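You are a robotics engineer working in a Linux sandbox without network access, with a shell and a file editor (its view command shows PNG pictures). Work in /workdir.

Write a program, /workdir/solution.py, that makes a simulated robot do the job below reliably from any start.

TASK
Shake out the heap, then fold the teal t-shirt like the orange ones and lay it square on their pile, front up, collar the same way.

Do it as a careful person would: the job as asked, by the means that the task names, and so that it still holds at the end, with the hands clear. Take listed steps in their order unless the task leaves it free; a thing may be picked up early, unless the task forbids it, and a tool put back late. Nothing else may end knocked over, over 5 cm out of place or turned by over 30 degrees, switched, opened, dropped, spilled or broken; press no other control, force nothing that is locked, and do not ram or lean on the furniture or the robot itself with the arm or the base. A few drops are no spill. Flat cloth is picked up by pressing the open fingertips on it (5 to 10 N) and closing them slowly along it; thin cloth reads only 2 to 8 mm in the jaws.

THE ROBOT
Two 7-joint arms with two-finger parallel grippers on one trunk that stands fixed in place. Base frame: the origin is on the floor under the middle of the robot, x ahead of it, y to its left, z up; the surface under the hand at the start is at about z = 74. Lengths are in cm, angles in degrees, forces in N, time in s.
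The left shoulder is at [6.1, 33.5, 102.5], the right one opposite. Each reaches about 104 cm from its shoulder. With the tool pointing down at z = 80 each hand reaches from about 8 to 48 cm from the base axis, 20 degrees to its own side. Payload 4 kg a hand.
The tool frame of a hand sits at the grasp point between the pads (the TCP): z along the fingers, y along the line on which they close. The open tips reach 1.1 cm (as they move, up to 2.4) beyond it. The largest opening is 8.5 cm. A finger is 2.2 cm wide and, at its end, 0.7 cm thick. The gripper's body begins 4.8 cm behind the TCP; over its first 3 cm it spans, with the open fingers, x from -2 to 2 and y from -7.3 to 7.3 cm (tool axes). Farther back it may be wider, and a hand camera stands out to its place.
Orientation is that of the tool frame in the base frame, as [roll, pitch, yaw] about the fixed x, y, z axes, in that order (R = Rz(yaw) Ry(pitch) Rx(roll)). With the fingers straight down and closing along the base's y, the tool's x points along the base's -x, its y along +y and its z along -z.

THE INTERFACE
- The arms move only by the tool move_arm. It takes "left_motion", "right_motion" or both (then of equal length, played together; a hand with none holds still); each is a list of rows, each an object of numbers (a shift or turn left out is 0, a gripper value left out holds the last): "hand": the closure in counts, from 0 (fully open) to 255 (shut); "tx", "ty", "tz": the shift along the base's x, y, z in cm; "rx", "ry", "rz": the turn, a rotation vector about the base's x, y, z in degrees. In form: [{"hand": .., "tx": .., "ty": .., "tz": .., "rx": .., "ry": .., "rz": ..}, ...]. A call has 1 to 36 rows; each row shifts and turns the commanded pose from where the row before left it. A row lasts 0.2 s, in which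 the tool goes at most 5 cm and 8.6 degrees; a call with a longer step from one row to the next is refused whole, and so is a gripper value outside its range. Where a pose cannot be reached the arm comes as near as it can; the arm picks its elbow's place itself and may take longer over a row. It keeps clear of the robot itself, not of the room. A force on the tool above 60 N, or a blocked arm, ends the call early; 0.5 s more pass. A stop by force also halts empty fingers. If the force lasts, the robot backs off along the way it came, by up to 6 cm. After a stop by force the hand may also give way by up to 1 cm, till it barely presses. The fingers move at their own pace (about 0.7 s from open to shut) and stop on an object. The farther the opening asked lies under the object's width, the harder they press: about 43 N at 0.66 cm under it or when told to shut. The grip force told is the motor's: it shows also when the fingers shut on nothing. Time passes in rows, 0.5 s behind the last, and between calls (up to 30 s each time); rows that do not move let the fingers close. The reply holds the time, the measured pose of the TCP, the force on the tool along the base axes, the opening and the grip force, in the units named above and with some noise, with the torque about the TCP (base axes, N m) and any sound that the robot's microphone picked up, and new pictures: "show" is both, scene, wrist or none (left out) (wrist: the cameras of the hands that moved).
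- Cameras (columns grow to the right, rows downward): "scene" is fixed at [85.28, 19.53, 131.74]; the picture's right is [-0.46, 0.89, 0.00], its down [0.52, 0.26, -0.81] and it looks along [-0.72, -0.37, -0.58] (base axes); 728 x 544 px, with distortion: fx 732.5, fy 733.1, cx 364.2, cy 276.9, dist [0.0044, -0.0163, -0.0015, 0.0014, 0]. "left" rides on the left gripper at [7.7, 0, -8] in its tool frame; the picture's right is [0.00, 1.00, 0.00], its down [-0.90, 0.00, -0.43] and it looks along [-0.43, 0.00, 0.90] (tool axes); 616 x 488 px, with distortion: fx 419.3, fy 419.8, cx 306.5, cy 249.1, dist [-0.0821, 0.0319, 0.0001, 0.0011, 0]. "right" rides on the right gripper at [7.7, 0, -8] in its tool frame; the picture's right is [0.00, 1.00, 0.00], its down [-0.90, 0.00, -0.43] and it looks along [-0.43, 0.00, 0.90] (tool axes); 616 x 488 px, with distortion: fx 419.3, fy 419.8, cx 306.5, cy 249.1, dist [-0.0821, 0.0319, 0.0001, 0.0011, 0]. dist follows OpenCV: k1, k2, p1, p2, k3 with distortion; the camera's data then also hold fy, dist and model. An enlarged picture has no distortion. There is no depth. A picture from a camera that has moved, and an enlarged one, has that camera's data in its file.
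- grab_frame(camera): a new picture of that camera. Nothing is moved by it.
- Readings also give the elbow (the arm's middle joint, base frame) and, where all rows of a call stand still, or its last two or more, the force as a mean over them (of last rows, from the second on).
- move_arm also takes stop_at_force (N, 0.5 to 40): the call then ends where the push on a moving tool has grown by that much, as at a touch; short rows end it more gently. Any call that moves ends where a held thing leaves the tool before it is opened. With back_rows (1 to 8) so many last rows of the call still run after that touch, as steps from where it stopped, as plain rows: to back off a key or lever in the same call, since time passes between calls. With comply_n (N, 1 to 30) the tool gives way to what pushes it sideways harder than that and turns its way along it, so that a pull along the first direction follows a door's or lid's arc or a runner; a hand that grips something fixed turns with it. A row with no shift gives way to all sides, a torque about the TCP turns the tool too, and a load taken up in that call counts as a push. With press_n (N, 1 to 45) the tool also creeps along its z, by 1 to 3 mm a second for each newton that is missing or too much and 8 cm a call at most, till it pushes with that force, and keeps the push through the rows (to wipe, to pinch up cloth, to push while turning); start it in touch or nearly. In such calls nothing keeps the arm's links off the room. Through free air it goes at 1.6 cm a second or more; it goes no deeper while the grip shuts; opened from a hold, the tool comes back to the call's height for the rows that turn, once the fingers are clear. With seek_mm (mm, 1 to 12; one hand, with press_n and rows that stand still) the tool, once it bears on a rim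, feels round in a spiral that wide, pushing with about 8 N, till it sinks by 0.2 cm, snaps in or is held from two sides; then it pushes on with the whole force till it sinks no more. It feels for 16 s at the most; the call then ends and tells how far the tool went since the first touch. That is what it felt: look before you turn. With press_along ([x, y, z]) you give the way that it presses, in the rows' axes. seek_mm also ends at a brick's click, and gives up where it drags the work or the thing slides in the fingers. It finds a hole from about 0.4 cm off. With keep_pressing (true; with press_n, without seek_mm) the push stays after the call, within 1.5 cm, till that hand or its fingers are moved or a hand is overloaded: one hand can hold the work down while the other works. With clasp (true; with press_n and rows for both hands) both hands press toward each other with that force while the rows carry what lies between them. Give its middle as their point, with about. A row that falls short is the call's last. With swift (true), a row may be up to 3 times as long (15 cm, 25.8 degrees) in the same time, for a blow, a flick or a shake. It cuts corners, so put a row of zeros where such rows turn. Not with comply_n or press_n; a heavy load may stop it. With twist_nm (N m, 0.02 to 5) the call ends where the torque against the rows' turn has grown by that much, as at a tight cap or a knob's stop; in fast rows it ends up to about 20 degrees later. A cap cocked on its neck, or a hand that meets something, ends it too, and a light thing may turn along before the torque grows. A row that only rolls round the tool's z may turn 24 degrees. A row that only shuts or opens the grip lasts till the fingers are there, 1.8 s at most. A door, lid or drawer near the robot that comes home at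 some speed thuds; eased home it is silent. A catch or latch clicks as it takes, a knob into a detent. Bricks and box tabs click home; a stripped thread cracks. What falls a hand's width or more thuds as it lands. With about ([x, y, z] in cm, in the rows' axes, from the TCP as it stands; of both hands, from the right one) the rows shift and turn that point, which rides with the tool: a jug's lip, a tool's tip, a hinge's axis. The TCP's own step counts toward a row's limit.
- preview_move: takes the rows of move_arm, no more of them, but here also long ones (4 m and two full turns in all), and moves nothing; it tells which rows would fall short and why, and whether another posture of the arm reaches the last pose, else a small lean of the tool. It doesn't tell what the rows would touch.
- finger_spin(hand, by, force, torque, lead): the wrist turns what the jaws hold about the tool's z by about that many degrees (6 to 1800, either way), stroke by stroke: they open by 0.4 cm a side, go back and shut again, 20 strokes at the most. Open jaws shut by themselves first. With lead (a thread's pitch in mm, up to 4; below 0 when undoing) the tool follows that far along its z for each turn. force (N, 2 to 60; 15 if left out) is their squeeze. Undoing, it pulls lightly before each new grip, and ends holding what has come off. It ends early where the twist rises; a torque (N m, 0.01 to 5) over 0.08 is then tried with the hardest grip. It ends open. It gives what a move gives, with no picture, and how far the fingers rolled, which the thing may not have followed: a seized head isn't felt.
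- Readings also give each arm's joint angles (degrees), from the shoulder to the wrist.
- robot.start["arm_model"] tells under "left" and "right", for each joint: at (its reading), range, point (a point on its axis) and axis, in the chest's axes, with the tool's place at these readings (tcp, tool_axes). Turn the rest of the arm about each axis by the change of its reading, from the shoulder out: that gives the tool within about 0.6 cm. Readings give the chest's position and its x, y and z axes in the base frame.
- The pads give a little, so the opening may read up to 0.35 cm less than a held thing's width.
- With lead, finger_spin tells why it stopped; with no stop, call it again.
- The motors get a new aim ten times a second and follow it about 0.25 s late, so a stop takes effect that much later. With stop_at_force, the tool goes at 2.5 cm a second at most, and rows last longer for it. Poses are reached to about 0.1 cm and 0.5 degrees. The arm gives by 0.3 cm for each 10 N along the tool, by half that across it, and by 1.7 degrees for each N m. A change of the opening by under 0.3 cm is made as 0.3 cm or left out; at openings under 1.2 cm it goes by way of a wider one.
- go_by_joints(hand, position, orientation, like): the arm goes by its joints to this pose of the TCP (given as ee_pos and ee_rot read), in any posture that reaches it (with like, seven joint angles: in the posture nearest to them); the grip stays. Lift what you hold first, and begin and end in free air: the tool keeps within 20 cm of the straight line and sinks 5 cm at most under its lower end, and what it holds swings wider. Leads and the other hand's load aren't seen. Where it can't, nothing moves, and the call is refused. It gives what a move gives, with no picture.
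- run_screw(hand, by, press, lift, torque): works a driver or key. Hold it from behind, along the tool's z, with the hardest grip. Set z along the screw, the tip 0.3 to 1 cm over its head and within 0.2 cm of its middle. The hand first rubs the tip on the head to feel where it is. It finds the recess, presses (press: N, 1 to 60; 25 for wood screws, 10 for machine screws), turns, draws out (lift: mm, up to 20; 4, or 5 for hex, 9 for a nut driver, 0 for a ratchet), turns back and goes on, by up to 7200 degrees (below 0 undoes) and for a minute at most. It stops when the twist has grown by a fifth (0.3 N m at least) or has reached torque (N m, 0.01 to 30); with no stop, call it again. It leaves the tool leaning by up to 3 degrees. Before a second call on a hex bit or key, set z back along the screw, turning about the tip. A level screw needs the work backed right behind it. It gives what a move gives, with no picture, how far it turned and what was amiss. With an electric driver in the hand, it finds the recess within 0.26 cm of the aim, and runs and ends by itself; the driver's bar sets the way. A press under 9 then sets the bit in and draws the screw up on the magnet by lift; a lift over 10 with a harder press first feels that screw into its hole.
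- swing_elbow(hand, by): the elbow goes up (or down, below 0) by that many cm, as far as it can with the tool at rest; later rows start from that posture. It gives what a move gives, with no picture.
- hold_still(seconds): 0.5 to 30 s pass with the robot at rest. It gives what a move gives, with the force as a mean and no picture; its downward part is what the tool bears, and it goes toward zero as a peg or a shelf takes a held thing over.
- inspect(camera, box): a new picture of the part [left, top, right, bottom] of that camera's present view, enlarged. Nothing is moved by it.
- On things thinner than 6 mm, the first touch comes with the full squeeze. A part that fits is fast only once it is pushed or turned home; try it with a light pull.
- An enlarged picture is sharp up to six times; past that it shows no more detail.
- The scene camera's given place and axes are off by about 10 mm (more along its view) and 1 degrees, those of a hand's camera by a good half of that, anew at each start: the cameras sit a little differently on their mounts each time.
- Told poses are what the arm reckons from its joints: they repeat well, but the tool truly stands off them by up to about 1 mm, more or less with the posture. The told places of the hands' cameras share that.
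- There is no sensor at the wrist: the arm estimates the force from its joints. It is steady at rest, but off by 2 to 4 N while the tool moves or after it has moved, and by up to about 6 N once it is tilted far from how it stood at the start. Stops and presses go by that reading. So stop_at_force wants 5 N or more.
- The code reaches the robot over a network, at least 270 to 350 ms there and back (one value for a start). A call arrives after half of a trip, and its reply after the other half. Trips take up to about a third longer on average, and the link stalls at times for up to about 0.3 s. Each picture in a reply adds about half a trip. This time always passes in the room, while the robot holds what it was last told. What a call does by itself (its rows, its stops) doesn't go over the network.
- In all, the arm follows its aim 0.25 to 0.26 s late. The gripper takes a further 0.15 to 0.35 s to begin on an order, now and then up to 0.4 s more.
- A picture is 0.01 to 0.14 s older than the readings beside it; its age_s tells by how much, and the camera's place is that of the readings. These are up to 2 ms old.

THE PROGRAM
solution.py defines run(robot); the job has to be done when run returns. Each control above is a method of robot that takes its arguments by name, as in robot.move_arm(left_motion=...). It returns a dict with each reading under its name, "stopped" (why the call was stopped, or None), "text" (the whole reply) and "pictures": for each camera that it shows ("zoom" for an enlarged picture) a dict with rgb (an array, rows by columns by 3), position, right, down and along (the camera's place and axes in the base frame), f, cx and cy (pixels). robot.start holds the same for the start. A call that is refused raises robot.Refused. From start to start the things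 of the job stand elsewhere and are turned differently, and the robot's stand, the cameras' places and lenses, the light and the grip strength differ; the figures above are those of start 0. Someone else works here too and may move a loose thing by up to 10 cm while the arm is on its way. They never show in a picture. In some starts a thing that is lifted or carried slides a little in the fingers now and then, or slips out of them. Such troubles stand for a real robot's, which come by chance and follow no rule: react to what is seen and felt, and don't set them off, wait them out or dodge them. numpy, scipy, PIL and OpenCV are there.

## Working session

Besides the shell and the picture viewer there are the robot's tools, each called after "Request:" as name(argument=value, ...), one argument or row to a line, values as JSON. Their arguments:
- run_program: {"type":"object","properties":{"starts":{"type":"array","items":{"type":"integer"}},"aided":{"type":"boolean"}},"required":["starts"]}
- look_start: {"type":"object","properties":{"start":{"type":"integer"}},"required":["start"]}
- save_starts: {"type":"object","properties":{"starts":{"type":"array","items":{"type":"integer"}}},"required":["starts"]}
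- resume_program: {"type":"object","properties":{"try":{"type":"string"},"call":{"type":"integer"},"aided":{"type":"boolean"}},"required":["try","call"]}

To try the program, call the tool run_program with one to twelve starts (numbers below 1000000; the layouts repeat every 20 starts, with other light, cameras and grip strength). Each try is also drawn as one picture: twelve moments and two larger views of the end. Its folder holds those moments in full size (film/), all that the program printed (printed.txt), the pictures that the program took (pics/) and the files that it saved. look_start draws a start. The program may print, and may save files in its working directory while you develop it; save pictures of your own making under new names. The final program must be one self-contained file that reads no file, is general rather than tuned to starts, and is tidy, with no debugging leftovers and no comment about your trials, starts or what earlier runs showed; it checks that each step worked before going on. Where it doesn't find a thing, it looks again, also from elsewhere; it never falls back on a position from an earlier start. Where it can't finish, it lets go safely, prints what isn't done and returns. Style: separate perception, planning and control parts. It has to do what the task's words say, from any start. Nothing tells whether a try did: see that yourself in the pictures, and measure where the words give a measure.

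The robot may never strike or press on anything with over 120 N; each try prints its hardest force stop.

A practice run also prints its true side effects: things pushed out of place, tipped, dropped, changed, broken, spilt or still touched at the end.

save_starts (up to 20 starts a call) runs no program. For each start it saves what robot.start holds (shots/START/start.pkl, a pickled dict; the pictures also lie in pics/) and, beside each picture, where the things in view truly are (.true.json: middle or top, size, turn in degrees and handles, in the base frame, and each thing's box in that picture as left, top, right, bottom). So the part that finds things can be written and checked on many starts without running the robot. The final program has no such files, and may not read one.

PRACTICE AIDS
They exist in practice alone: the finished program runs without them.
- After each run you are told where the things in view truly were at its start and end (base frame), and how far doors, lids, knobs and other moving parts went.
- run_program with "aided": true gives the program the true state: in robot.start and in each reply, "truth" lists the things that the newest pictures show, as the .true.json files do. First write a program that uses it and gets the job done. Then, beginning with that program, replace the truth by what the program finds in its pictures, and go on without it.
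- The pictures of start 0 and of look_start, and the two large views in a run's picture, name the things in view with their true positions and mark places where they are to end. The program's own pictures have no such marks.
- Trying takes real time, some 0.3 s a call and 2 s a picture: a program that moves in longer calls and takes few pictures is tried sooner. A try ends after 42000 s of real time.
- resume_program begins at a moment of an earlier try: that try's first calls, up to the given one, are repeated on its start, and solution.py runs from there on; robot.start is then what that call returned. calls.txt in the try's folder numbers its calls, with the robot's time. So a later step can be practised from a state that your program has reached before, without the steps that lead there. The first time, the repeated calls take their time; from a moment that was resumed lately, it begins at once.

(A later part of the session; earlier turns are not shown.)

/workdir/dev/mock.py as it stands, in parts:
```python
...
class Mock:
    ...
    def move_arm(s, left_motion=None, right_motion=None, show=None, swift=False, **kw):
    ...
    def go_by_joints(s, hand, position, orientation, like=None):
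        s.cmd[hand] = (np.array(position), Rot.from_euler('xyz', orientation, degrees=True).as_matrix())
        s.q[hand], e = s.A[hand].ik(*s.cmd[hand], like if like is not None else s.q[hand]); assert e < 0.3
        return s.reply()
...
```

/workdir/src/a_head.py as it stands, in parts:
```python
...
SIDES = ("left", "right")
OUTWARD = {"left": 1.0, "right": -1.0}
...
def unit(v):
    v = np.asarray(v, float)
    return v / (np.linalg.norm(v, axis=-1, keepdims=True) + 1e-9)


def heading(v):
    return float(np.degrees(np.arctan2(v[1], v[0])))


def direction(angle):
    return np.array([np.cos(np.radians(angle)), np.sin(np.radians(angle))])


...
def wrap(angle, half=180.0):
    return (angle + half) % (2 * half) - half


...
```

```bash
cd /workdir; cat > dev/k1.py <<'EOF'
import os
SHOULDER = {"left": np.array([6.0, 33.5, 102.5]), "right": np.array([6.0, -33.5, 102.5])}
UPPER_ARM, FOREARM, HAND = 42.1, 31.4, 31.0
def tilting(lean): return Rotation.from_rotvec([lean[1], -lean[0], 0], degrees=True)
def rotation_of(pose): return tilting(pose[4:]) * Rotation.from_euler("xz", [180, pose[3]], degrees=True)
def pose_at(side, xy, z, yaw):
    away = np.asarray(xy, float) - SHOULDER[side][:2]
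    tilt = np.arange(0, 75, 1.0)
    out = np.linalg.norm(away) - HAND * np.sin(np.radians(tilt)); up = z - SHOULDER[side][2] + HAND * np.cos(np.radians(tilt))
    span = np.hypot(out, up)
    forearm = np.degrees(np.arctan2(up, out) - np.arccos(np.clip((span**2 + FOREARM**2 - UPPER_ARM**2) / (2 * span * FOREARM), -1, 1)))
    easy = (span < 69.5) & (forearm + 90 - tilt < 102)
    t = tilt[np.argmax(easy)] if easy.any() else 75
    return np.r_[xy, z, yaw, t * unit(away)]
class H:
    def __init__(s, robot): s.r = robot; s.state = robot.start; s.yaw = {a: 0 for a in SIDES}
    def pose(s, a):
        R = Rotation.from_euler("xyz", s.state[a + "_ee_rot"], degrees=True); z = R.apply([0, 0, 1])
        lean = np.degrees(np.arccos(np.clip(-z[2], -1, 1))) * unit(z[:2])
        yaw = heading((tilting(lean).inv() * R).apply([1, 0, 0]))
        return np.r_[s.state[a + "_ee_pos"], s.yaw[a] + wrap(yaw - s.yaw[a]), lean]
    def rows(s, steps, reach=4.8, turn=8.0):
        at = {a: s.pose(a) for a in steps[0]}; out = {a: [] for a in at}
        for st in steps:
            n = max(max(1, np.linalg.norm((st[a] - at[a])[:3]) / reach, np.linalg.norm((st[a] - at[a])[3:]) / turn) for a in at); n = int(np.ceil(n))
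            for a in at:
                way = np.linspace(at[a], st[a], n + 1)
                for p, q in zip(way, way[1:]):
                    out[a].append(dict(zip(("tx", "ty", "tz", "rx", "ry", "rz"), np.r_[q[:3] - p[:3], (rotation_of(q) * rotation_of(p).inv()).as_rotvec(degrees=True)].tolist())))
                at[a] = st[a]
        return out
    def preview(s, steps):
        t = s.state["time"]; t0 = time.time()
        try:
            r = s.r.preview_move(**{a + "_motion": v for a, v in s.rows(steps, 60, 60).items()}); print("PREVIEW", round(time.time() - t0, 1), {k: v for k, v in r.items() if k != "text"}, "\n   ", r["text"])
        except s.r.Refused as e: print("REFUSED", e)
    def move(s, steps, **kw):
        for st in steps:
            rows = s.rows([st]); n = len(next(iter(rows.values())))
            for i in range(0, n, 36): s.state = s.r.move_arm(**{a + "_motion": v[i:i + 36] for a, v in rows.items()}, **kw)
            for a in st: s.yaw[a] = st[a][3]
            l = s.state; print(" t", l["time"], "rows", n, l["stopped"], [x for x in l["text"].split("\n") if "short" in x or "reach" in x or "clear" in x])
            for a in st: print("    ", a, st[a].round().astype(int).tolist(), "err", (s.pose(a) - st[a]).round().astype(int).tolist(), "q", np.round(l[a + "_joint angles"]).astype(int).tolist(), "elbow", np.round(l[a + "_elbow"]).astype(int).tolist())
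import time
def run(robot):
    h = H(robot); k = int(os.getcwd().split("start")[-1]) % 4
    look = {a: np.array([47, 15 * OUTWARD[a], 126, 0, 25, 0.]) for a in SIDES}
    for a in SIDES:
        p = look[a] + [0, 8 * OUTWARD[a], -4, 0, 0, 0]
        h.state = robot.go_by_joints(hand=a, position=p[:3].tolist(), orientation=rotation_of(p).as_euler("xyz", degrees=True).tolist(), like=[12, 10, -12, 65, 10, 80, -20])
    h.move([look])
    near, far = ("right", "left") if k < 2 else ("left", "right"); sg = OUTWARD[near] * (1 if k % 2 == 0 else -1)
    Z = 90
    def two(y1, y2, z, yn=0, yf=0): return {near: pose_at(near, (36, y1 - 2), z, yn), far: pose_at(far, (65, y2 - 2), z, yf)}
    steps = [two(22 * sg, 15 * sg, 100), two(22 * sg, 15 * sg, Z), two(22 * sg, 15 * sg, 126), two(8 * sg, 5 * sg, 112), two(-8 * sg, -5 * sg, 98), two(-22 * sg, -15 * sg, Z), two(-22 * sg, -15 * sg, 105), look]
    print("near", near, "from", sg); h.preview(steps); h.move(steps, show="scene")
    def pair(x, y, z, d, ang=0, tw=90):
        return {a: pose_at(a, np.array([x, y]) + OUTWARD[a] * d / 2 * direction(90 + ang), z, ang + tw * OUTWARD[a]) for a in SIDES}
    steps = [pair(23, -2, 100, 15), pair(23, -2, Z, 15), pair(45, -2, 100, 15), pair(66, -2, Z, 15), pair(66, -2, 108, 15), pair(30, 35, 108, 15, -25 + 50 * (k % 2)), pair(55, 37, Z + 2, 15, -25 + 50 * (k % 2)), pair(55, 37, 105, 15, -25 + 50 * (k % 2)), look]
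    print("half fold"); h.preview(steps); h.move(steps, show="scene")
    for yaw in (-200, -170, 170, 200):
        print("yaw", yaw); h.preview([{a: pose_at(a, (50, 15 * OUTWARD[a]), 100, yaw) for a in SIDES}])
    print("clash"); h.preview([{a: pose_at(a, (50, 4 * OUTWARD[a]), 100, 0) for a in SIDES}])
    for d in (6.5, 7.5, 9):
        print("close", d); h.preview([{a: pose_at(a, (50, d * OUTWARD[a]), 100, 90 * OUTWARD[a]) for a in SIDES}])
EOF
cat src/a_head.py dev/k1.py > solution.py
```

```text
(no output)
```

Request:
run_program(
  starts=[0,1,2,3],
  aided=true,
)

```text
start 0: the program ran to its end; ended at 70 s after 30 calls; force stops 0; side effects: none; picture: runs/005_start0/film.png
truly, at the start (base frame, cm): teal t-shirt middle [48.5, -6.3, 77.4], its own corners (two of the hem, then the upper outer ends) [[47.8, -10.7, 74.1], [45.8, -5.7, 74.2], [47.6, 5.3, 74.1], [54.3, -10.3, 74.1]], the middle of its top edge [48.6, -3.4, 79.7], 18% lying open; folded orange t-shirt middle [43.3, 32.3, 78.0], turned -98.0 degrees; folded orange t-shirt middle [43.9, 32.9, 75.9], turned -101.0 degrees; laundry board middle [43.8, 32.7, 74.4], turned -99.0 degrees; laundry tub middle [66.0, -35.8, 78.2], turned -74.0 degrees
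truly, at the end (base frame, cm): teal t-shirt middle [48.5, -6.3, 77.4], its own corners (two of the hem, then the upper outer ends) [[47.8, -10.7, 74.1], [45.8, -5.7, 74.2], [47.6, 5.3, 74.1], [54.3, -10.3, 74.1]], the middle of its top edge [48.6, -3.4, 79.7], 18% lying open
ers': [[47.8, -10.7, 74.1], [45.8, -5.7, 74.2], [47.6, 5.3, 74.1], [54.3, -10.3, 74.1]], 'lies_open': 0.18, 'neck': [48.6, -3.4, 79.7]}], 'pictures': {}} 
    every row is in reach
clash
PREVIEW 0.7 {'stopped': None, 'left hand would fall short': 'row 1 (row 1: the arm would meet the other arm; short by 2.5 cm and 2.0 degrees; another posture of the arm reaches the last pose)', 'right hand would fall short': 'row 1 (row 1: the arm would meet the other arm; short by 2.5 cm and 2.0 degrees; another posture of the arm reaches the last pose)', 'truth': [{'name': 'teal t-shirt', 'centre': [48.5, -6.3, 77.4], 'corners': [[38.0, -3.4, 74.2], [48.4, -15.6, 74.7], [58.9, -7.2, 74.7], [47.9, 5.7, 75.1]], 'top_z': 85.7, 'own_corners': [[47.8, -10.7, 74.1], [45.8, -5.7, 74.2], [47.6, 5.3, 74.1], [54.3, -10.3, 74.1]], 'lies_open': 0.18, 'neck': [48.6, -3.4, 79.7]}], 'pictures': {}} 
    left hand would fall short: row 1 (row 1: the arm would meet the other arm; short by 2.5 cm and 2.0 degrees; another posture of the arm reaches the last pose)
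right hand would fall short: row 1 (row 1: the arm would meet the other arm; short by 2.5 cm and 2.0 degrees; another posture of the arm reaches the last pose)
close 6.5
PREVIEW 0.3 {'stopped': None, 'every row is in reach': '', 'truth': [{'name': 'teal t-shirt', 'centre': [48.5, -6.3, 77.4], 'corners': [[38.0, -3.4, 74.2], [48.4, -15.6, 74.7], [58.9, -7.2, 74.7], [47.9, 5.7, 75.1]], 'top_z': 85.7, 'own_corners': [[47.8, -10.7, 74.1], [45.8, -5.7, 74.2], [47.6, 5.3, 74.1], [54.3, -10.3, 74.1]], 'lies_open': 0.18, 'neck': [48.6, -3.4, 79.7]}], 'pictures': {}} 
    every row is in reach
close 7.5
PREVIEW 0.3 {'stopped': None, 'every row is in reach': '', 'truth': [{'name': 'teal t-shirt', 'centre': [48.5, -6.3, 77.4], 'corners': [[38.0, -3.4, 74.2], [48.4, -15.6, 74.7], [58.9, -7.2, 74.7], [47.9, 5.7, 75.1]], 'top_z': 85.7, 'own_corners': [[47.8, -10.7, 74.1], [45.8, -5.7, 74.2], [47.6, 5.3, 74.1], [54.3, -10.3, 74.1]], 'lies_open': 0.18, 'neck': [48.6, -3.4, 79.7]}], 'pictures': {}} 
    every row is in reach
close 9
PREVIEW 0.3 {'stopped': None, 'every row is in reach': '', 'truth': [{'name': 'teal t-shirt', 'centre': [48.5, -6.3, 77.4], 'corners': [[38.0, -3.4, 74.2], [48.4, -15.6, 74.7], [58.9, -7.2, 74.7], [47.9, 5.7, 75.1]], 'top_z': 85.7, 'own_corners': [[47.8, -10.7, 74.1], [45.8, -5.7, 74.2], [47.6, 5.3, 74.1], [54.3, -10.3, 74.1]], 'lies_open': 0.18, 'neck': [48.6, -3.4, 79.7]}], 'pictures': {}} 
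    every row is in reach

start 1: the program ran to its end; ended at 72 s after 30 calls; force stops 0; side effects: none; picture: runs/005_start1/film.png
truly, at the start (base frame, cm): teal t-shirt middle [43.5, 1.3, 77.4], its own corners (two of the hem, then the upper outer ends) [[44.2, 5.7, 74.1], [46.2, 0.7, 74.2], [44.5, -10.2, 74.1], [37.7, 5.3, 74.1]], the middle of its top edge [43.4, -1.6, 79.7], 19% lying open; folded orange t-shirt middle [36.2, 37.2, 78.0], turned -85.0 degrees; laundry tub middle [56.7, -35.9, 78.2], turned -88.0 degrees; folded orange t-shirt middle [36.7, 37.8, 75.9], turned -88.0 degrees; laundry board middle [36.7, 37.7, 74.4], turned -87.0 degrees
truly, at the end (base frame, cm): teal t-shirt middle [43.5, 1.3, 77.4], its own corners (two of the hem, then the upper outer ends) [[44.2, 5.7, 74.1], [46.2, 0.7, 74.2], [44.5, -10.2, 74.1], [37.7, 5.3, 74.1]], the middle of its top edge [43.4, -1.6, 79.7], 19% lying open
]], 'lies_open': 0.19, 'neck': [43.4, -1.6, 79.7]}], 'pictures': {}} 
    every row is in reach
yaw 200
PREVIEW 0.3 {'stopped': None, 'every row is in reach': '', 'truth': [{'name': 'teal t-shirt', 'centre': [43.5, 1.3, 77.4], 'corners': [[33.1, 2.2, 74.7], [44.1, -10.6, 75.1], [54.0, -1.6, 74.2], [43.6, 10.7, 74.7]], 'top_z': 85.7, 'own_corners': [[44.2, 5.7, 74.1], [46.2, 0.7, 74.2], [44.5, -10.2, 74.1], [37.7, 5.3, 74.1]], 'lies_open': 0.19, 'neck': [43.4, -1.6, 79.7]}], 'pictures': {}} 
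    every row is in reach
clash
PREVIEW 0.5 {'stopped': None, 'left hand would fall short': 'row 1 (row 1: the arm would meet the other arm; short by 3.1 cm and 3.0 degrees; another posture of the arm reaches the last pose)', 'truth': [{'name': 'teal t-shirt', 'centre': [43.5, 1.3, 77.4], 'corners': [[33.1, 2.2, 74.7], [44.1, -10.6, 75.1], [54.0, -1.6, 74.2], [43.6, 10.7, 74.7]], 'top_z': 85.7, 'own_corners': [[44.2, 5.7, 74.1], [46.2, 0.7, 74.2], [44.5, -10.2, 74.1], [37.7, 5.3, 74.1]], 'lies_open': 0.19, 'neck': [43.4, -1.6, 79.7]}], 'pictures': {}} 
    left hand would fall short: row 1 (row 1: the arm would meet the other arm; short by 3.1 cm and 3.0 degrees; another posture of the arm reaches the last pose)
close 6.5
PREVIEW 0.3 {'stopped': None, 'every row is in reach': '', 'truth': [{'name': 'teal t-shirt', 'centre': [43.5, 1.3, 77.4], 'corners': [[33.1, 2.2, 74.7], [44.1, -10.6, 75.1], [54.0, -1.6, 74.2], [43.6, 10.7, 74.7]], 'top_z': 85.7, 'own_corners': [[44.2, 5.7, 74.1], [46.2, 0.7, 74.2], [44.5, -10.2, 74.1], [37.7, 5.3, 74.1]], 'lies_open': 0.19, 'neck': [43.4, -1.6, 79.7]}], 'pictures': {}} 
    every row is in reach
close 7.5
PREVIEW 0.3 {'stopped': None, 'every row is in reach': '', 'truth': [{'name': 'teal t-shirt', 'centre': [43.5, 1.3, 77.4], 'corners': [[33.1, 2.2, 74.7], [44.1, -10.6, 75.1], [54.0, -1.6, 74.2], [43.6, 10.7, 74.7]], 'top_z': 85.7, 'own_corners': [[44.2, 5.7, 74.1], [46.2, 0.7, 74.2], [44.5, -10.2, 74.1], [37.7, 5.3, 74.1]], 'lies_open': 0.19, 'neck': [43.4, -1.6, 79.7]}], 'pictures': {}} 
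    every row is in reach
close 9
PREVIEW 0.3 {'stopped': None, 'every row is in reach': '', 'truth': [{'name': 'teal t-shirt', 'centre': [43.5, 1.3, 77.4], 'corners': [[33.1, 2.2, 74.7], [44.1, -10.6, 75.1], [54.0, -1.6, 74.2], [43.6, 10.7, 74.7]], 'top_z': 85.7, 'own_corners': [[44.2, 5.7, 74.1], [46.2, 0.7, 74.2], [44.5, -10.2, 74.1], [37.7, 5.3, 74.1]], 'lies_open': 0.19, 'neck': [43.4, -1.6, 79.7]}], 'pictures': {}} 
    every row is in reach

start 2: the program ran to its end; ended at 74 s after 30 calls; force stops 0; side effects: none; picture: runs/005_start2/film.png
truly, at the start (base frame, cm): teal t-shirt middle [53.8, -4.1, 77.2], its own corners (two of the hem, then the upper outer ends) [[45.9, -4.5, 74.1], [53.1, -3.7, 74.1], [58.7, -13.9, 74.1], [48.3, 3.6, 74.1]], the middle of its top edge [62.2, -6.3, 74.5], 21% lying open; folded orange t-shirt middle [51.0, 30.9, 78.0], turned -97.0 degrees; laundry tub middle [67.3, -38.4, 78.2], turned -91.0 degrees; folded orange t-shirt middle [51.6, 31.4, 75.9], turned -99.0 degrees; laundry board middle [51.5, 31.3, 74.4], turned -98.0 degrees
truly, at the end (base frame, cm): teal t-shirt middle [53.8, -4.1, 77.2], its own corners (two of the hem, then the upper outer ends) [[45.9, -4.5, 74.1], [53.1, -3.7, 74.1], [58.7, -13.9, 74.1], [48.3, 3.6, 74.1]], the middle of its top edge [62.2, -6.3, 74.5], 21% lying open
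'own_corners': [[45.9, -4.5, 74.1], [53.1, -3.7, 74.1], [58.7, -13.9, 74.1], [48.3, 3.6, 74.1]], 'lies_open': 0.21, 'neck': [62.2, -6.3, 74.5]}], 'pictures': {}} 
    every row is in reach
clash
PREVIEW 0.7 {'stopped': None, 'left hand would fall short': 'row 1 (row 1: the arm would meet the other arm; short by 2.5 cm and 2.0 degrees; another posture of the arm reaches the last pose)', 'right hand would fall short': 'row 1 (row 1: the arm would meet the other arm; short by 2.5 cm and 2.0 degrees; another posture of the arm reaches the last pose)', 'truth': [{'name': 'teal t-shirt', 'centre': [53.8, -4.1, 77.2], 'corners': [[43.7, 1.0, 74.4], [58.6, -15.8, 74.8], [63.7, -8.5, 74.2], [46.7, 5.9, 74.4]], 'top_z': 85.1, 'own_corners': [[45.9, -4.5, 74.1], [53.1, -3.7, 74.1], [58.7, -13.9, 74.1], [48.3, 3.6, 74.1]], 'lies_open': 0.21, 'neck': [62.2, -6.3, 74.5]}], 'pictures': {}} 
    left hand would fall short: row 1 (row 1: the arm would meet the other arm; short by 2.5 cm and 2.0 degrees; another posture of the arm reaches the last pose)
right hand would fall short: row 1 (row 1: the arm would meet the other arm; short by 2.5 cm and 2.0 degrees; another posture of the arm reaches the last pose)
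close 6.5
PREVIEW 0.3 {'stopped': None, 'every row is in reach': '', 'truth': [{'name': 'teal t-shirt', 'centre': [53.8, -4.1, 77.2], 'corners': [[43.7, 1.0, 74.4], [58.6, -15.8, 74.8], [63.7, -8.5, 74.2], [46.7, 5.9, 74.4]], 'top_z': 85.1, 'own_corners': [[45.9, -4.5, 74.1], [53.1, -3.7, 74.1], [58.7, -13.9, 74.1], [48.3, 3.6, 74.1]], 'lies_open': 0.21, 'neck': [62.2, -6.3, 74.5]}], 'pictures': {}} 
    every row is in reach
close 7.5
PREVIEW 0.3 {'stopped': None, 'every row is in reach': '', 'truth': [{'name': 'teal t-shirt', 'centre': [53.8, -4.1, 77.2], 'corners': [[43.7, 1.0, 74.4], [58.6, -15.8, 74.8], [63.7, -8.5, 74.2], [46.7, 5.9, 74.4]], 'top_z': 85.1, 'own_corners': [[45.9, -4.5, 74.1], [53.1, -3.7, 74.1], [58.7, -13.9, 74.1], [48.3, 3.6, 74.1]], 'lies_open': 0.21, 'neck': [62.2, -6.3, 74.5]}], 'pictures': {}} 
    every row is in reach
close 9
PREVIEW 0.3 {'stopped': None, 'every row is in reach': '', 'truth': [{'name': 'teal t-shirt', 'centre': [53.8, -4.1, 77.2], 'corners': [[43.7, 1.0, 74.4], [58.6, -15.8, 74.8], [63.7, -8.5, 74.2], [46.7, 5.9, 74.4]], 'top_z': 85.1, 'own_corners': [[45.9, -4.5, 74.1], [53.1, -3.7, 74.1], [58.7, -13.9, 74.1], [48.3, 3.6, 74.1]], 'lies_open': 0.21, 'neck': [62.2, -6.3, 74.5]}], 'pictures': {}} 
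    every row is in reach

start 3: the program ran to its end; ended at 73 s after 30 calls; force stops 0; side effects: none; picture: runs/005_start3/film.png
truly, at the start (base frame, cm): teal t-shirt middle [48.8, -4.1, 77.2], its own corners (two of the hem, then the upper outer ends) [[40.9, -4.5, 74.1], [48.1, -3.7, 74.1], [53.7, -13.9, 74.1], [43.3, 3.6, 74.1]], the middle of its top edge [57.2, -6.3, 74.5], 21% lying open; laundry tub middle [66.2, -37.6, 78.2], turned -68.0 degrees; folded orange t-shirt middle [41.2, 30.6, 78.0], turned -93.0 degrees; folded orange t-shirt middle [41.8, 31.2, 75.9], turned -96.0 degrees; laundry board middle [41.8, 31.0, 74.4], turned -95.0 degrees
truly, at the end (base frame, cm): teal t-shirt middle [48.8, -4.1, 77.2], its own corners (two of the hem, then the upper outer ends) [[40.9, -4.5, 74.1], [48.1, -3.7, 74.1], [53.7, -13.9, 74.1], [43.3, 3.6, 74.1]], the middle of its top edge [57.2, -6.3, 74.5], 21% lying open
'own_corners': [[40.9, -4.5, 74.1], [48.1, -3.7, 74.1], [53.7, -13.9, 74.1], [43.3, 3.6, 74.1]], 'lies_open': 0.21, 'neck': [57.2, -6.3, 74.5]}], 'pictures': {}} 
    every row is in reach
clash
PREVIEW 0.6 {'stopped': None, 'left hand would fall short': 'row 1 (row 1: the arm would meet the other arm; short by 1.2 cm and 1.0 degrees; another posture of the arm reaches the last pose)', 'right hand would fall short': 'row 1 (row 1: the arm would meet the other arm; short by 2.3 cm and 2.0 degrees; another posture of the arm reaches the last pose)', 'truth': [{'name': 'teal t-shirt', 'centre': [48.8, -4.1, 77.2], 'corners': [[38.7, 1.0, 74.4], [53.6, -15.8, 74.8], [58.7, -8.5, 74.2], [41.7, 5.9, 74.4]], 'top_z': 85.1, 'own_corners': [[40.9, -4.5, 74.1], [48.1, -3.7, 74.1], [53.7, -13.9, 74.1], [43.3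, 3.6, 74.1]], 'lies_open': 0.21, 'neck': [57.2, -6.3, 74.5]}], 'pictures': {}} 
    left hand would fall short: row 1 (row 1: the arm would meet the other arm; short by 1.2 cm and 1.0 degrees; another posture of the arm reaches the last pose)
right hand would fall short: row 1 (row 1: the arm would meet the other arm; short by 2.3 cm and 2.0 degrees; another posture of the arm reaches the last pose)
close 6.5
PREVIEW 0.3 {'stopped': None, 'every row is in reach': '', 'truth': [{'name': 'teal t-shirt', 'centre': [48.8, -4.1, 77.2], 'corners': [[38.7, 1.0, 74.4], [53.6, -15.8, 74.8], [58.7, -8.5, 74.2], [41.7, 5.9, 74.4]], 'top_z': 85.1, 'own_corners': [[40.9, -4.5, 74.1], [48.1, -3.7, 74.1], [53.7, -13.9, 74.1], [43.3, 3.6, 74.1]], 'lies_open': 0.21, 'neck': [57.2, -6.3, 74.5]}], 'pictures': {}} 
    every row is in reach
close 7.5
PREVIEW 0.3 {'stopped': None, 'every row is in reach': '', 'truth': [{'name': 'teal t-shirt', 'centre': [48.8, -4.1, 77.2], 'corners': [[38.7, 1.0, 74.4], [53.6, -15.8, 74.8], [58.7, -8.5, 74.2], [41.7, 5.9, 74.4]], 'top_z': 85.1, 'own_corners': [[40.9, -4.5, 74.1], [48.1, -3.7, 74.1], [53.7, -13.9, 74.1], [43.3, 3.6, 74.1]], 'lies_open': 0.21, 'neck': [57.2, -6.3, 74.5]}], 'pictures': {}} 
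    every row is in reach
close 9
PREVIEW 0.3 {'stopped': None, 'every row is in reach': '', 'truth': [{'name': 'teal t-shirt', 'centre': [48.8, -4.1, 77.2], 'corners': [[38.7, 1.0, 74.4], [53.6, -15.8, 74.8], [58.7, -8.5, 74.2], [41.7, 5.9, 74.4]], 'top_z': 85.1, 'own_corners': [[40.9, -4.5, 74.1], [48.1, -3.7, 74.1], [53.7, -13.9, 74.1], [43.3, 3.6, 74.1]], 'lies_open': 0.21, 'neck': [57.2, -6.3, 74.5]}], 'pictures': {}} 
    every row is in reach
```

```bash
cd /workdir; for s in 0 1 2 3; do echo "== $s"; sed -E "s/'truth.*//" runs/005_start$s/printed.txt | awk '/^half fold/{exit} {print}' | cut -c1-220; done; for s in 0 1; do sed -E "s/'truth.*//" runs/005_start$s/printed.txt | awk '/^half fold/{f=1} /^clash/{exit} f{print}' | cut -c1-220; done
```

```text
== 0
 t 19.4 rows 2 None []
     left [47, 15, 126, 0, 25, 0] err [0, 0, 0, 0, 0, 0] q [13, 6, -24, 67, 17, 87, -34] elbow [10, 33, 144]
     right [47, -15, 126, 0, 25, 0] err [0, 0, 0, 0, 0, 0] q [-1, 7, -41, 66, 20, 88, -36] elbow [11, -34, 144]
near right from -1.0
PREVIEW 1.1 {'stopped': None, 'every row is in reach': '', 
    every row is in reach
 t 22.8 rows 10 None []
     right [36, -24, 100, 0, 0, 0] err [0, 0, 0, 0, 0, 0] q [-13, 5, -32, 111, 3, 64, -20] elbow [9, -34, 144]
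     left [65, -17, 100, 0, 19, -16] err [0, 0, 0, 0, 0, 0] q [34, 53, -22, 39, 21, 65, -48] elbow [34, 15, 128]
 t 25.1 rows 3 None []
     right [36, -24, 90, 0, 0, 0] err [0, 0, 0, 0, 0, 0] q [-10, 16, -32, 122, 12, 45, -29] elbow [17, -36, 143]
     left [65, -17, 90, 0, 15, -13] err [0, 0, 0, 0, 0, 0] q [33, 60, -23, 42, 23, 61, -49] elbow [37, 14, 124]
 t 28.5 rows 8 None []
     right [36, -24, 126, 0, 10, 3] err [0, 0, 0, 0, 0, 0] q [-17, -5, -28, 72, -3, 102, -12] elbow [2, -32, 144]
     left [65, -17, 126, 0, 38, -33] err [0, 0, 0, 0, 0, 0] q [31, 36, -26, 40, 22, 57, -49] elbow [27, 21, 137]
 t 30.6 rows 5 None []
     right [36, -10, 112, 0, 0, 0] err [0, 0, 0, 0, 0, 0] q [2, 13, -46, 82, 10, 89, -47] elbow [15, -33, 143]
     left [65, -7, 112, 0, 21, -15] err [0, 0, 0, 0, 0, 0] q [26, 41, -24, 41, 19, 74, -42] elbow [31, 22, 134]
 t 32.7 rows 5 None []
     right [36, 6, 98, 0, 0, 0] err [0, 0, 0, 0, 0, 0] q [29, 34, -40, 81, 22, 74, -70] elbow [27, -22, 138]
     left [65, 3, 98, 0, 4, -2] err [0, 0, 0, 0, 0, 0] q [20, 53, -24, 39, 19, 87, -34] elbow [37, 22, 128]
 t 34.5 rows 4 None []
     right [36, 20, 90, 0, 0, 0] err [0, 0, 0, 0, 0, 0] q [46, 52, -35, 59, 28, 76, -76] elbow [30, -10, 128]
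     left [65, 13, 90, 0, 0, 0] err [0, 0, 0, 0, 0, 0] q [9, 52, -23, 56, 19, 75, -29] elbow [39, 28, 129]
 t 37.1 rows 4 None []
     right [36, 20, 105, 0, 0, 1] err [0, 0, 0, 0, 0, 0] q [49, 47, -36, 41, 26, 96, -72] elbow [27, -10, 132]
     left [65, 13, 105, 0, 3, -1] err [0, 0, 0, 0, 0, 0] q [5, 50, -49, 38, 37, 98, -33] elbow [38, 31, 130]
 t 40.7 rows 9 None []
     left [47, 15, 126, 0, 25, 0] err [0, 0, 0, 0, 0, 0] q [-13, 10, -57, 66, 25, 89, -39] elbow [12, 35, 144]
     right [47, -15, 126, 0, 25, 0] err [0, 0, 0, 0, 0, 0] q [5, 6, -34, 67, 18, 88, -35] elbow [11, -33, 144]
== 1
 t 19.0 rows 2 None []
     left [47, 15, 126, 0, 25, 0] err [0, 0, 0, 0, 0, 0] q [16, 5, -19, 67, 16, 87, -33] elbow [10, 32, 144]
     right [47, -15, 126, 0, 25, 0] err [0, 0, 0, 0, 0, 0] q [5, 6, -33, 66, 18, 88, -35] elbow [10, -33, 144]
near right from 1.0
PREVIEW 0.7 {'stopped': None, 'every row is in reach': '', 
    every row is in reach
 t 24.1 rows 10 None []
     right [36, 20, 100, 0, 0, 0] err [0, 0, 0, 0, 0, 0] q [49, 48, -31, 48, 23, 89, -72] elbow [27, -10, 131]
     left [65, 13, 100, 0, 0, 0] err [0, 0, 0, 0, 0, 0] q [4, 55, -53, 42, 41, 96, -36] elbow [40, 32, 127]
 t 25.8 rows 3 None []
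     right [36, 20, 90, 0, 0, 0] err [0, 0, 0, 0, 0, 0] q [47, 51, -32, 60, 25, 75, -75] elbow [29, -10, 129]
     left [65, 13, 90, 0, 0, 0] err [0, 0, 0, 0, 0, 0] q [0, 58, -51, 55, 42, 82, -40] elbow [42, 34, 125]
 t 28.6 rows 8 None []
     right [36, 20, 126, 0, 14, 24] err [0, 0, 0, 0, 0, 0] q [45, 28, -37, 41, 23, 87, -70] elbow [20, -20, 140]
     left [65, 13, 126, 0, 27, -10] err [0, 0, 0, 0, 0, 0] q [-1, 34, -59, 38, 41, 91, -33] elbow [29, 34, 138]
 t 31.4 rows 5 None []
     right [36, 6, 112, 0, 0, 0] err [0, 0, 0, 0, 0, 0] q [33, 29, -38, 60, 18, 96, -65] elbow [23, -23, 139]
     left [65, 3, 112, 0, 15, -8] err [0, 0, 0, 0, 0, 0] q [11, 46, -55, 39, 42, 90, -43] elbow [35, 28, 132]
 t 33.5 rows 5 None []
     right [36, -10, 98, 0, 0, 0] err [0, 0, 0, 0, 0, 0] q [9, 18, -37, 103, 12, 64, -50] elbow [18, -32, 143]
     left [65, -7, 98, 0, 12, -8] err [0, 0, 0, 0, 0, 0] q [20, 57, -51, 41, 45, 80, -51] elbow [39, 22, 126]
 t 36.3 rows 4 None []
     right [36, -24, 90, 0, 0, 0] err [0, 0, 0, 0, 0, 0] q [-11, 16, -34, 122, 12, 46, -30] elbow [17, -36, 143]
     left [65, -17, 90, 0, 15, -13] err [0, 0, 0, 0, 0, 0] q [27, 65, -49, 41, 50, 67, -58] elbow [40, 16, 121]
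 t 38.2 rows 4 None []
     right [36, -24, 105, 0, 0, 0] err [0, 0, 0, 0, 1, 0] q [-17, 2, -34, 104, 2, 74, -18] elbow [7, -34, 144]
     left [65, -17, 105, 0, 22, -19] err [0, 0, 0, 0, 0, 0] q [26, 54, -52, 40, 48, 69, -57] elbow [37, 19, 128]
 t 41.0 rows 9 None []
     left [47, 15, 126, 0, 25, 0] err [0, 0, 0, 0, 0, 0] q [-17, 11, -65, 66, 27, 90, -41] elbow [13, 36, 144]
     right [47, -15, 126, 0, 25, 0] err [0, 0, 0, 0, -1, 0] q [-1, 8, -41, 66, 20, 89, -36] elbow [11, -34, 144]
== 2
 t 19.5 rows 2 None []
     left [47, 15, 126, 0, 25, 0] err [0, 0, 0, 0, 0, 0] q [14, 6, -22, 67, 16, 87, -33] elbow [10, 33, 144]
     right [47, -15, 126, 0, 25, 0] err [0, 0, 0, 0, 0, 0] q [1, 7, -38, 66, 19, 88, -35] elbow [11, -34, 144]
near left from 1.0
PREVIEW 1.1 {'stopped': None, 'every row is in reach': '', 
    every row is in reach
 t 22.5 rows 9 None []
     left [36, 20, 100, 0, 0, 0] err [0, 0, 0, 0, 0, 0] q [7, 7, -18, 109, 2, 65, -26] elbow [11, 33, 144]
     right [65, 13, 100, 0, 16, 13] err [0, 0, 0, 0, 0, 0] q [28, 53, -34, 41, 31, 70, -50] elbow [36, -18, 128]
 t 24.2 rows 3 None []
     left [36, 20, 90, 0, 0, 0] err [0, 0, 0, 0, 0, 0] q [9, 15, -17, 120, 6, 45, -30] elbow [17, 32, 143]
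     right [65, 13, 90, 0, 12, 9] err [0, 0, 0, 0, 0, 0] q [28, 61, -34, 40, 33, 69, -50] elbow [39, -16, 123]
 t 26.8 rows 8 None []
     left [36, 20, 126, 0, 10, -5] err [0, 0, 0, 0, 0, 0] q [6, -3, -16, 70, -1, 101, -22] elbow [4, 34, 144]
     right [65, 13, 126, 0, 36, 28] err [0, 0, 0, 0, 0, 0] q [25, 36, -37, 39, 30, 65, -49] elbow [28, -23, 137]
 t 29.5 rows 5 None []
     left [36, 6, 112, 0, 0, 0] err [0, 0, 0, 0, 0, 0] q [22, 14, -27, 78, 6, 89, -48] elbow [15, 30, 143]
     right [65, 3, 112, 0, 19, 12] err [0, 0, 0, 0, 0, 0] q [20, 43, -37, 39, 28, 81, -42] elbow [33, -24, 134]
 t 32.2 rows 5 None []
     left [36, -10, 98, 0, 0, 0] err [0, 0, 0, 0, 0, 0] q [40, 35, -27, 74, 16, 75, -67] elbow [25, 18, 137]
     right [65, -7, 98, 0, 1, 0] err [0, 0, 0, 0, 0, 0] q [14, 54, -35, 39, 28, 91, -35] elbow [39, -26, 127]
 t 34.8 rows 4 None []
     left [36, -24, 90, 0, 0, 0] err [0, 0, 0, 0, 0, 0] q [54, 55, -23, 48, 19, 79, -71] elbow [27, 5, 127]
     right [65, -17, 90, 0, 0, 0] err [0, 0, 0, 0, 0, 0] q [0, 53, -36, 59, 29, 76, -32] elbow [39, -33, 128]
 t 38.2 rows 4 None []
     left [36, -24, 105, 0, 4, -7] err [0, 0, 0, 0, 0, 0] q [62, 43, 0, 42, 0, 86, -62] elbow [20, 8, 133]
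     right [65, -17, 105, 0, 1, 0] err [0, 0, 0, 0, 0, 0] q [4, 48, -36, 39, 26, 97, -26] elbow [37, -31, 131]
 t 41.9 rows 10 None []
     left [47, 15, 126, 0, 25, 0] err [0, 0, 0, 0, 0, 0] q [41, 4, 9, 68, 12, 86, -30] elbow [9, 31, 144]
     right [47, -15, 126, 0, 25, 0] err [0, 0, 0, 0, 0, 0] q [-3, 7, -42, 67, 20, 88, -36] elbow [11, -34, 144]
== 3
 t 18.2 rows 2 None []
     left [47, 15, 126, 0, 25, 0] err [0, 0, 0, 0, 0, 0] q [5, 6, -33, 67, 18, 87, -35] elbow [10, 33, 144]
     right [47, -15, 126, 0, 25, 0] err [0, 0, 0, 0, 0, 0] q [23, 5, -12, 67, 15, 87, -32] elbow [10, -32, 144]
near left from -1.0
PREVIEW 1.3 {'stopped': None, 'left hand would fall short': 'row 1, 2, 3 (row 1: the arm would meet the other arm; short by 10.7 cm and 6.0 degrees; another posture of the arm reaches the last pose)', 
    left hand would fall short: row 1, 2, 3 (row 1: the arm would meet the other arm; short by 10.7 cm and 6.0 degrees; another posture of the arm reaches the last pose)
 t 23.4 rows 11 None ['left hand out of reach, approached as far as the arm can: row 9 (row 9: the arm would meet the other arm; short by 1.8 cm and 1.0 degrees)']
     left [36, -24, 100, 0, 1, -3] err [2, 9, 6, 0, 5, 0] q [43, 39, -36, 56, 27, 87, -72] elbow [26, 16, 136]
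     right [65, -17, 100, 0, 0, 0] err [-3, 0, 5, 0, 4, 0] q [-1, 41, -42, 55, 29, 88, -33] elbow [33, -34, 134]
 t 25.9 rows 4 None []
     left [36, -24, 90, 0, 0, 0] err [0, 0, 0, 0, 0, 0] q [50, 57, -34, 49, 29, 81, -76] elbow [29, 6, 126]
     right [65, -17, 90, 0, 0, 0] err [0, 0, 0, 0, 0, 0] q [-1, 54, -40, 59, 32, 77, -33] elbow [40, -34, 128]
 t 29.5 rows 8 None []
     left [36, -24, 126, 0, 15, -28] err [0, 0, 0, 0, 0, 0] q [47, 31, -40, 39, 27, 84, -72] elbow [21, 18, 139]
     right [65, -17, 126, 0, 27, 8] err [0, 0, 0, 0, 0, 0] q [-3, 30, -48, 40, 31, 88, -27] elbow [27, -35, 139]
 t 31.5 rows 5 None []
     left [36, -10, 112, 0, 0, 0] err [0, 0, 0, 0, 0, 0] q [38, 35, -40, 51, 22, 100, -68] elbow [25, 19, 137]
     right [65, -7, 112, 0, 14, 6] err [0, 0, 0, 0, 0, 0] q [10, 42, -42, 40, 31, 90, -37] elbow [34, -29, 134]
 t 34.3 rows 5 None []
     left [36, 6, 98, 0, 0, 0] err [0, 0, 0, 0, 0, 0] q [12, 22, -42, 98, 16, 66, -58] elbow [21, 31, 142]
     right [65, 3, 98, 0, 9, 5] err [0, 0, 0, 0, 0, 0] q [19, 55, -40, 41, 34, 82, -44] elbow [38, -22, 127]
 t 36.2 rows 4 None []
     left [36, 20, 90, 0, 0, 0] err [0, 0, 0, 0, 0, 0] q [-8, 19, -39, 120, 16, 47, -40] elbow [19, 36, 142]
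     right [65, 13, 90, 0, 12, 9] err [0, 0, 0, 0, 0, 0] q [27, 63, -39, 39, 37, 71, -51] elbow [39, -16, 122]
 t 38.9 rows 4 None []
     left [36, 20, 105, 0, 0, 0] err [0, 0, 0, 0, 0, 0] q [-15, 6, -41, 101, 4, 74, -28] elbow [9, 35, 144]
     right [65, 13, 105, 0, 20, 15] err [0, 0, 0, 0, 0, 0] q [25, 51, -42, 41, 37, 71, -52] elbow [36, -20, 130]
 t 41.9 rows 9 None []
     left [47, 15, 126, 0, 25, 0] err [0, 0, 0, 0, 0, 0] q [-7, 8, -48, 67, 22, 88, -37] elbow [11, 34, 144]
     right [47, -15, 126, 0, 25, 0] err [0, 0, 0, 0, 0, 0] q [-5, 7, -46, 67, 21, 88, -36] elbow [11, -34, 144]
half fold
PREVIEW 0.6 {'stopped': None, 'every row is in reach': '', 
    every row is in reach
 t 45.4 rows 12 None []
     left [23, 6, 100, 90, 0, 0] err [0, 0, 0, 0, 0, 0] q [10, 11, -56, 108, 11, 66, -160] elbow [14, 32, 144]
     right [23, -10, 100, -90, 0, 0] err [0, 0, 0, 0, 0, 0] q [14, 2, -40, 114, 2, 65, -146] elbow [7, -33, 144]
 t 47.0 rows 3 None []
     left [23, 6, 90, 90, 0, 0] err [0, 0, 0, 0, 0, 0] q [25, 19, -41, 120, 17, 47, -166] elbow [18, 28, 142]
     right [23, -10, 90, -90, 0, 0] err [0, 0, 0, 0, 0, 0] q [19, 15, -42, 126, 14, 44, -160] elbow [16, -30, 143]
 t 49.9 rows 6 None []
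     left [45, 6, 100, 90, 0, 0] err [0, 0, 0, 0, 0, 0] q [14, 28, -33, 82, 16, 73, -139] elbow [25, 29, 140]
     right [45, -10, 100, -90, 0, 0] err [0, 0, 0, 0, 0, 0] q [7, 27, -36, 86, 16, 73, -136] elbow [25, -31, 140]
 t 51.9 rows 5 None []
     left [66, 6, 90, 90, 0, 0] err [0, 0, 0, 0, 0, 0] q [17, 59, -26, 42, 22, 83, -123] elbow [40, 23, 125]
     right [66, -10, 90, -90, 0, 0] err [0, 0, 0, 0, 0, 0] q [11, 56, -29, 48, 23, 80, -122] elbow [40, -27, 126]
 t 53.7 rows 4 None []
     left [66, 6, 108, 90, 12, -5] err [0, 0, 0, 0, 0, 0] q [15, 44, -28, 40, 21, 86, -123] elbow [34, 26, 133]
     right [66, -10, 108, -90, 9, 4] err [0, 0, 0, 0, 0, 0] q [12, 44, -30, 40, 23, 90, -121] elbow [34, -28, 133]
 t 57.5 rows 12 None []
     left [33, 42, 108, 65, 0, 0] err [0, 0, 0, 0, 0, 0] q [-44, -3, -24, 103, -2, 80, -45] elbow [4, 31, 144]
     right [27, 28, 108, -115, 4, 10] err [0, 0, 0, 0, 0, 0] q [83, 42, 34, 43, -24, 88, -175] elbow [10, -5, 133]
 t 60.6 rows 7 None []
     left [58, 44, 92, 65, 0, 0] err [0, 0, 0, 0, 0, 0] q [-26, 39, -25, 78, 17, 68, -66] elbow [29, 45, 135]
     right [52, 30, 92, -115, 13, 18] err [0, 0, 0, 0, 0, 0] q [63, 58, 30, 42, -30, 63, -157] elbow [23, -1, 124]
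 t 63.1 rows 3 None []
     left [58, 44, 105, 65, 0, 0] err [0, 0, 0, 0, 0, 0] q [-25, 34, -27, 62, 15, 87, -63] elbow [27, 44, 137]
     right [52, 30, 105, -115, 18, 24] err [0, 0, 0, 0, 0, 0] q [64, 49, 31, 42, -29, 64, -158] elbow [21, -5, 130]
 t 67.2 rows 15 None []
     left [47, 15, 126, 0, 25, 0] err [0, 0, 0, 0, 0, 0] q [-6, 7, -47, 67, 21, 88, -36] elbow [11, 34, 144]
     right [47, -15, 126, 0, 25, 0] err [0, 0, 0, 0, 0, 0] q [53, 4, 24, 68, 10, 86, -28] elbow [8, -31, 144]
yaw -200
PREVIEW 0.5 {'stopped': None, 'every row is in reach': '', 
    every row is in reach
yaw -170
PREVIEW 0.3 {'stopped': None, 'every row is in reach': '', 
    every row is in reach
yaw 170
PREVIEW 0.3 {'stopped': None, 'every row is in reach': '', 
    every row is in reach
yaw 200
PREVIEW 0.3 {'stopped': None, 'every row is in reach': '', 
    every row is in reach
half fold
PREVIEW 0.5 {'stopped': None, 'every row is in reach': '', 
    every row is in reach
 t 45.0 rows 12 None []
     left [23, 6, 100, 90, 0, 0] err [0, 0, 0, 0, 0, 0] q [10, 11, -56, 109, 10, 65, -160] elbow [14, 33, 144]
     right [23, -10, 100, -90, 0, 0] err [0, 0, 0, 0, 0, 0] q [9, 3, -46, 114, 3, 64, -147] elbow [8, -33, 145]
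 t 46.7 rows 3 None []
     left [23, 6, 90, 90, 0, 0] err [0, 0, 0, 0, 0, 0] q [24, 19, -42, 120, 18, 46, -167] elbow [18, 28, 142]
     right [23, -10, 90, -90, 0, 0] err [0, 0, 0, 0, 0, 0] q [15, 16, -47, 125, 16, 45, -162] elbow [17, -31, 143]
 t 49.1 rows 6 None []
     left [45, 6, 100, 90, 0, 0] err [0, 0, 0, 0, 0, 0] q [13, 29, -35, 82, 17, 74, -139] elbow [26, 29, 139]
     right [45, -10, 100, -90, 0, 0] err [0, 0, 0, 0, 0, 0] q [3, 28, -42, 86, 19, 73, -138] elbow [25, -33, 140]
 t 51.9 rows 5 None []
     left [66, 6, 90, 90, 0, 0] err [0, 0, 0, 0, 0, 0] q [16, 59, -28, 43, 24, 83, -125] elbow [40, 24, 125]
     right [66, -10, 90, -90, 0, 0] err [0, 0, 0, 0, 0, 0] q [10, 57, -34, 48, 28, 81, -124] elbow [41, -28, 126]
 t 54.5 rows 4 None []
     left [66, 6, 108, 90, 12, -5] err [0, 0, 0, 0, 0, 0] q [15, 45, -31, 40, 23, 87, -124] elbow [35, 26, 133]
     right [66, -10, 108, -90, 9, 4] err [0, 0, 0, 0, 0, 0] q [10, 45, -36, 39, 27, 90, -122] elbow [35, -29, 132]
 t 58.7 rows 12 None []
     left [27, 42, 108, 115, 0, 0] err [0, 0, 0, 0, 0, 0] q [-38, -12, -11, 110, -3, 82, -88] elbow [-1, 28, 144]
     right [33, 28, 108, -65, 6, 14] err [0, 0, 0, 0, 0, 0] q [54, 45, -38, 41, 30, 85, -143] elbow [24, -10, 132]
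 t 62.0 rows 7 None []
     left [52, 44, 92, 115, 0, 0] err [0, 0, 0, 0, 0, 0] q [-24, 30, -16, 92, 10, 59, -110] elbow [25, 42, 139]
     right [58, 30, 92, -65, 18, 22] err [0, 0, 0, 0, 0, 0] q [40, 62, -36, 40, 39, 55, -130] elbow [35, -10, 122]
 t 63.6 rows 3 None []
     left [52, 44, 105, 115, 0, 0] err [0, 0, 0, 0, 0, 0] q [-24, 24, -17, 77, 7, 81, -107] elbow [21, 40, 141]
     right [58, 30, 105, -65, 23, 29] err [0, 0, 0, 0, 0, 0] q [39, 54, -39, 40, 39, 57, -130] elbow [33, -12, 128]
 t 68.5 rows 15 None []
     left [47, 15, 126, 0, 25, 0] err [0, 0, 0, 0, 0, 0] q [-6, 8, -47, 66, 21, 88, -37] elbow [11, 34, 144]
     right [47, -15, 126, 0, 25, 0] err [0, 0, 0, 0, 0, 0] q [-14, 10, -59, 66, 25, 89, -40] elbow [12, -35, 144]
yaw -200
PREVIEW 0.5 {'stopped': None, 'every row is in reach': '', 
    every row is in reach
yaw -170
PREVIEW 0.3 {'stopped': None, 'every row is in reach': '', 
    every row is in reach
yaw 170
PREVIEW 0.3 {'stopped': None, 'every row is in reach': '', 
    every row is in reach
yaw 200
PREVIEW 0.3 {'stopped': None, 'every row is in reach': '', 
    every row is in reach
```

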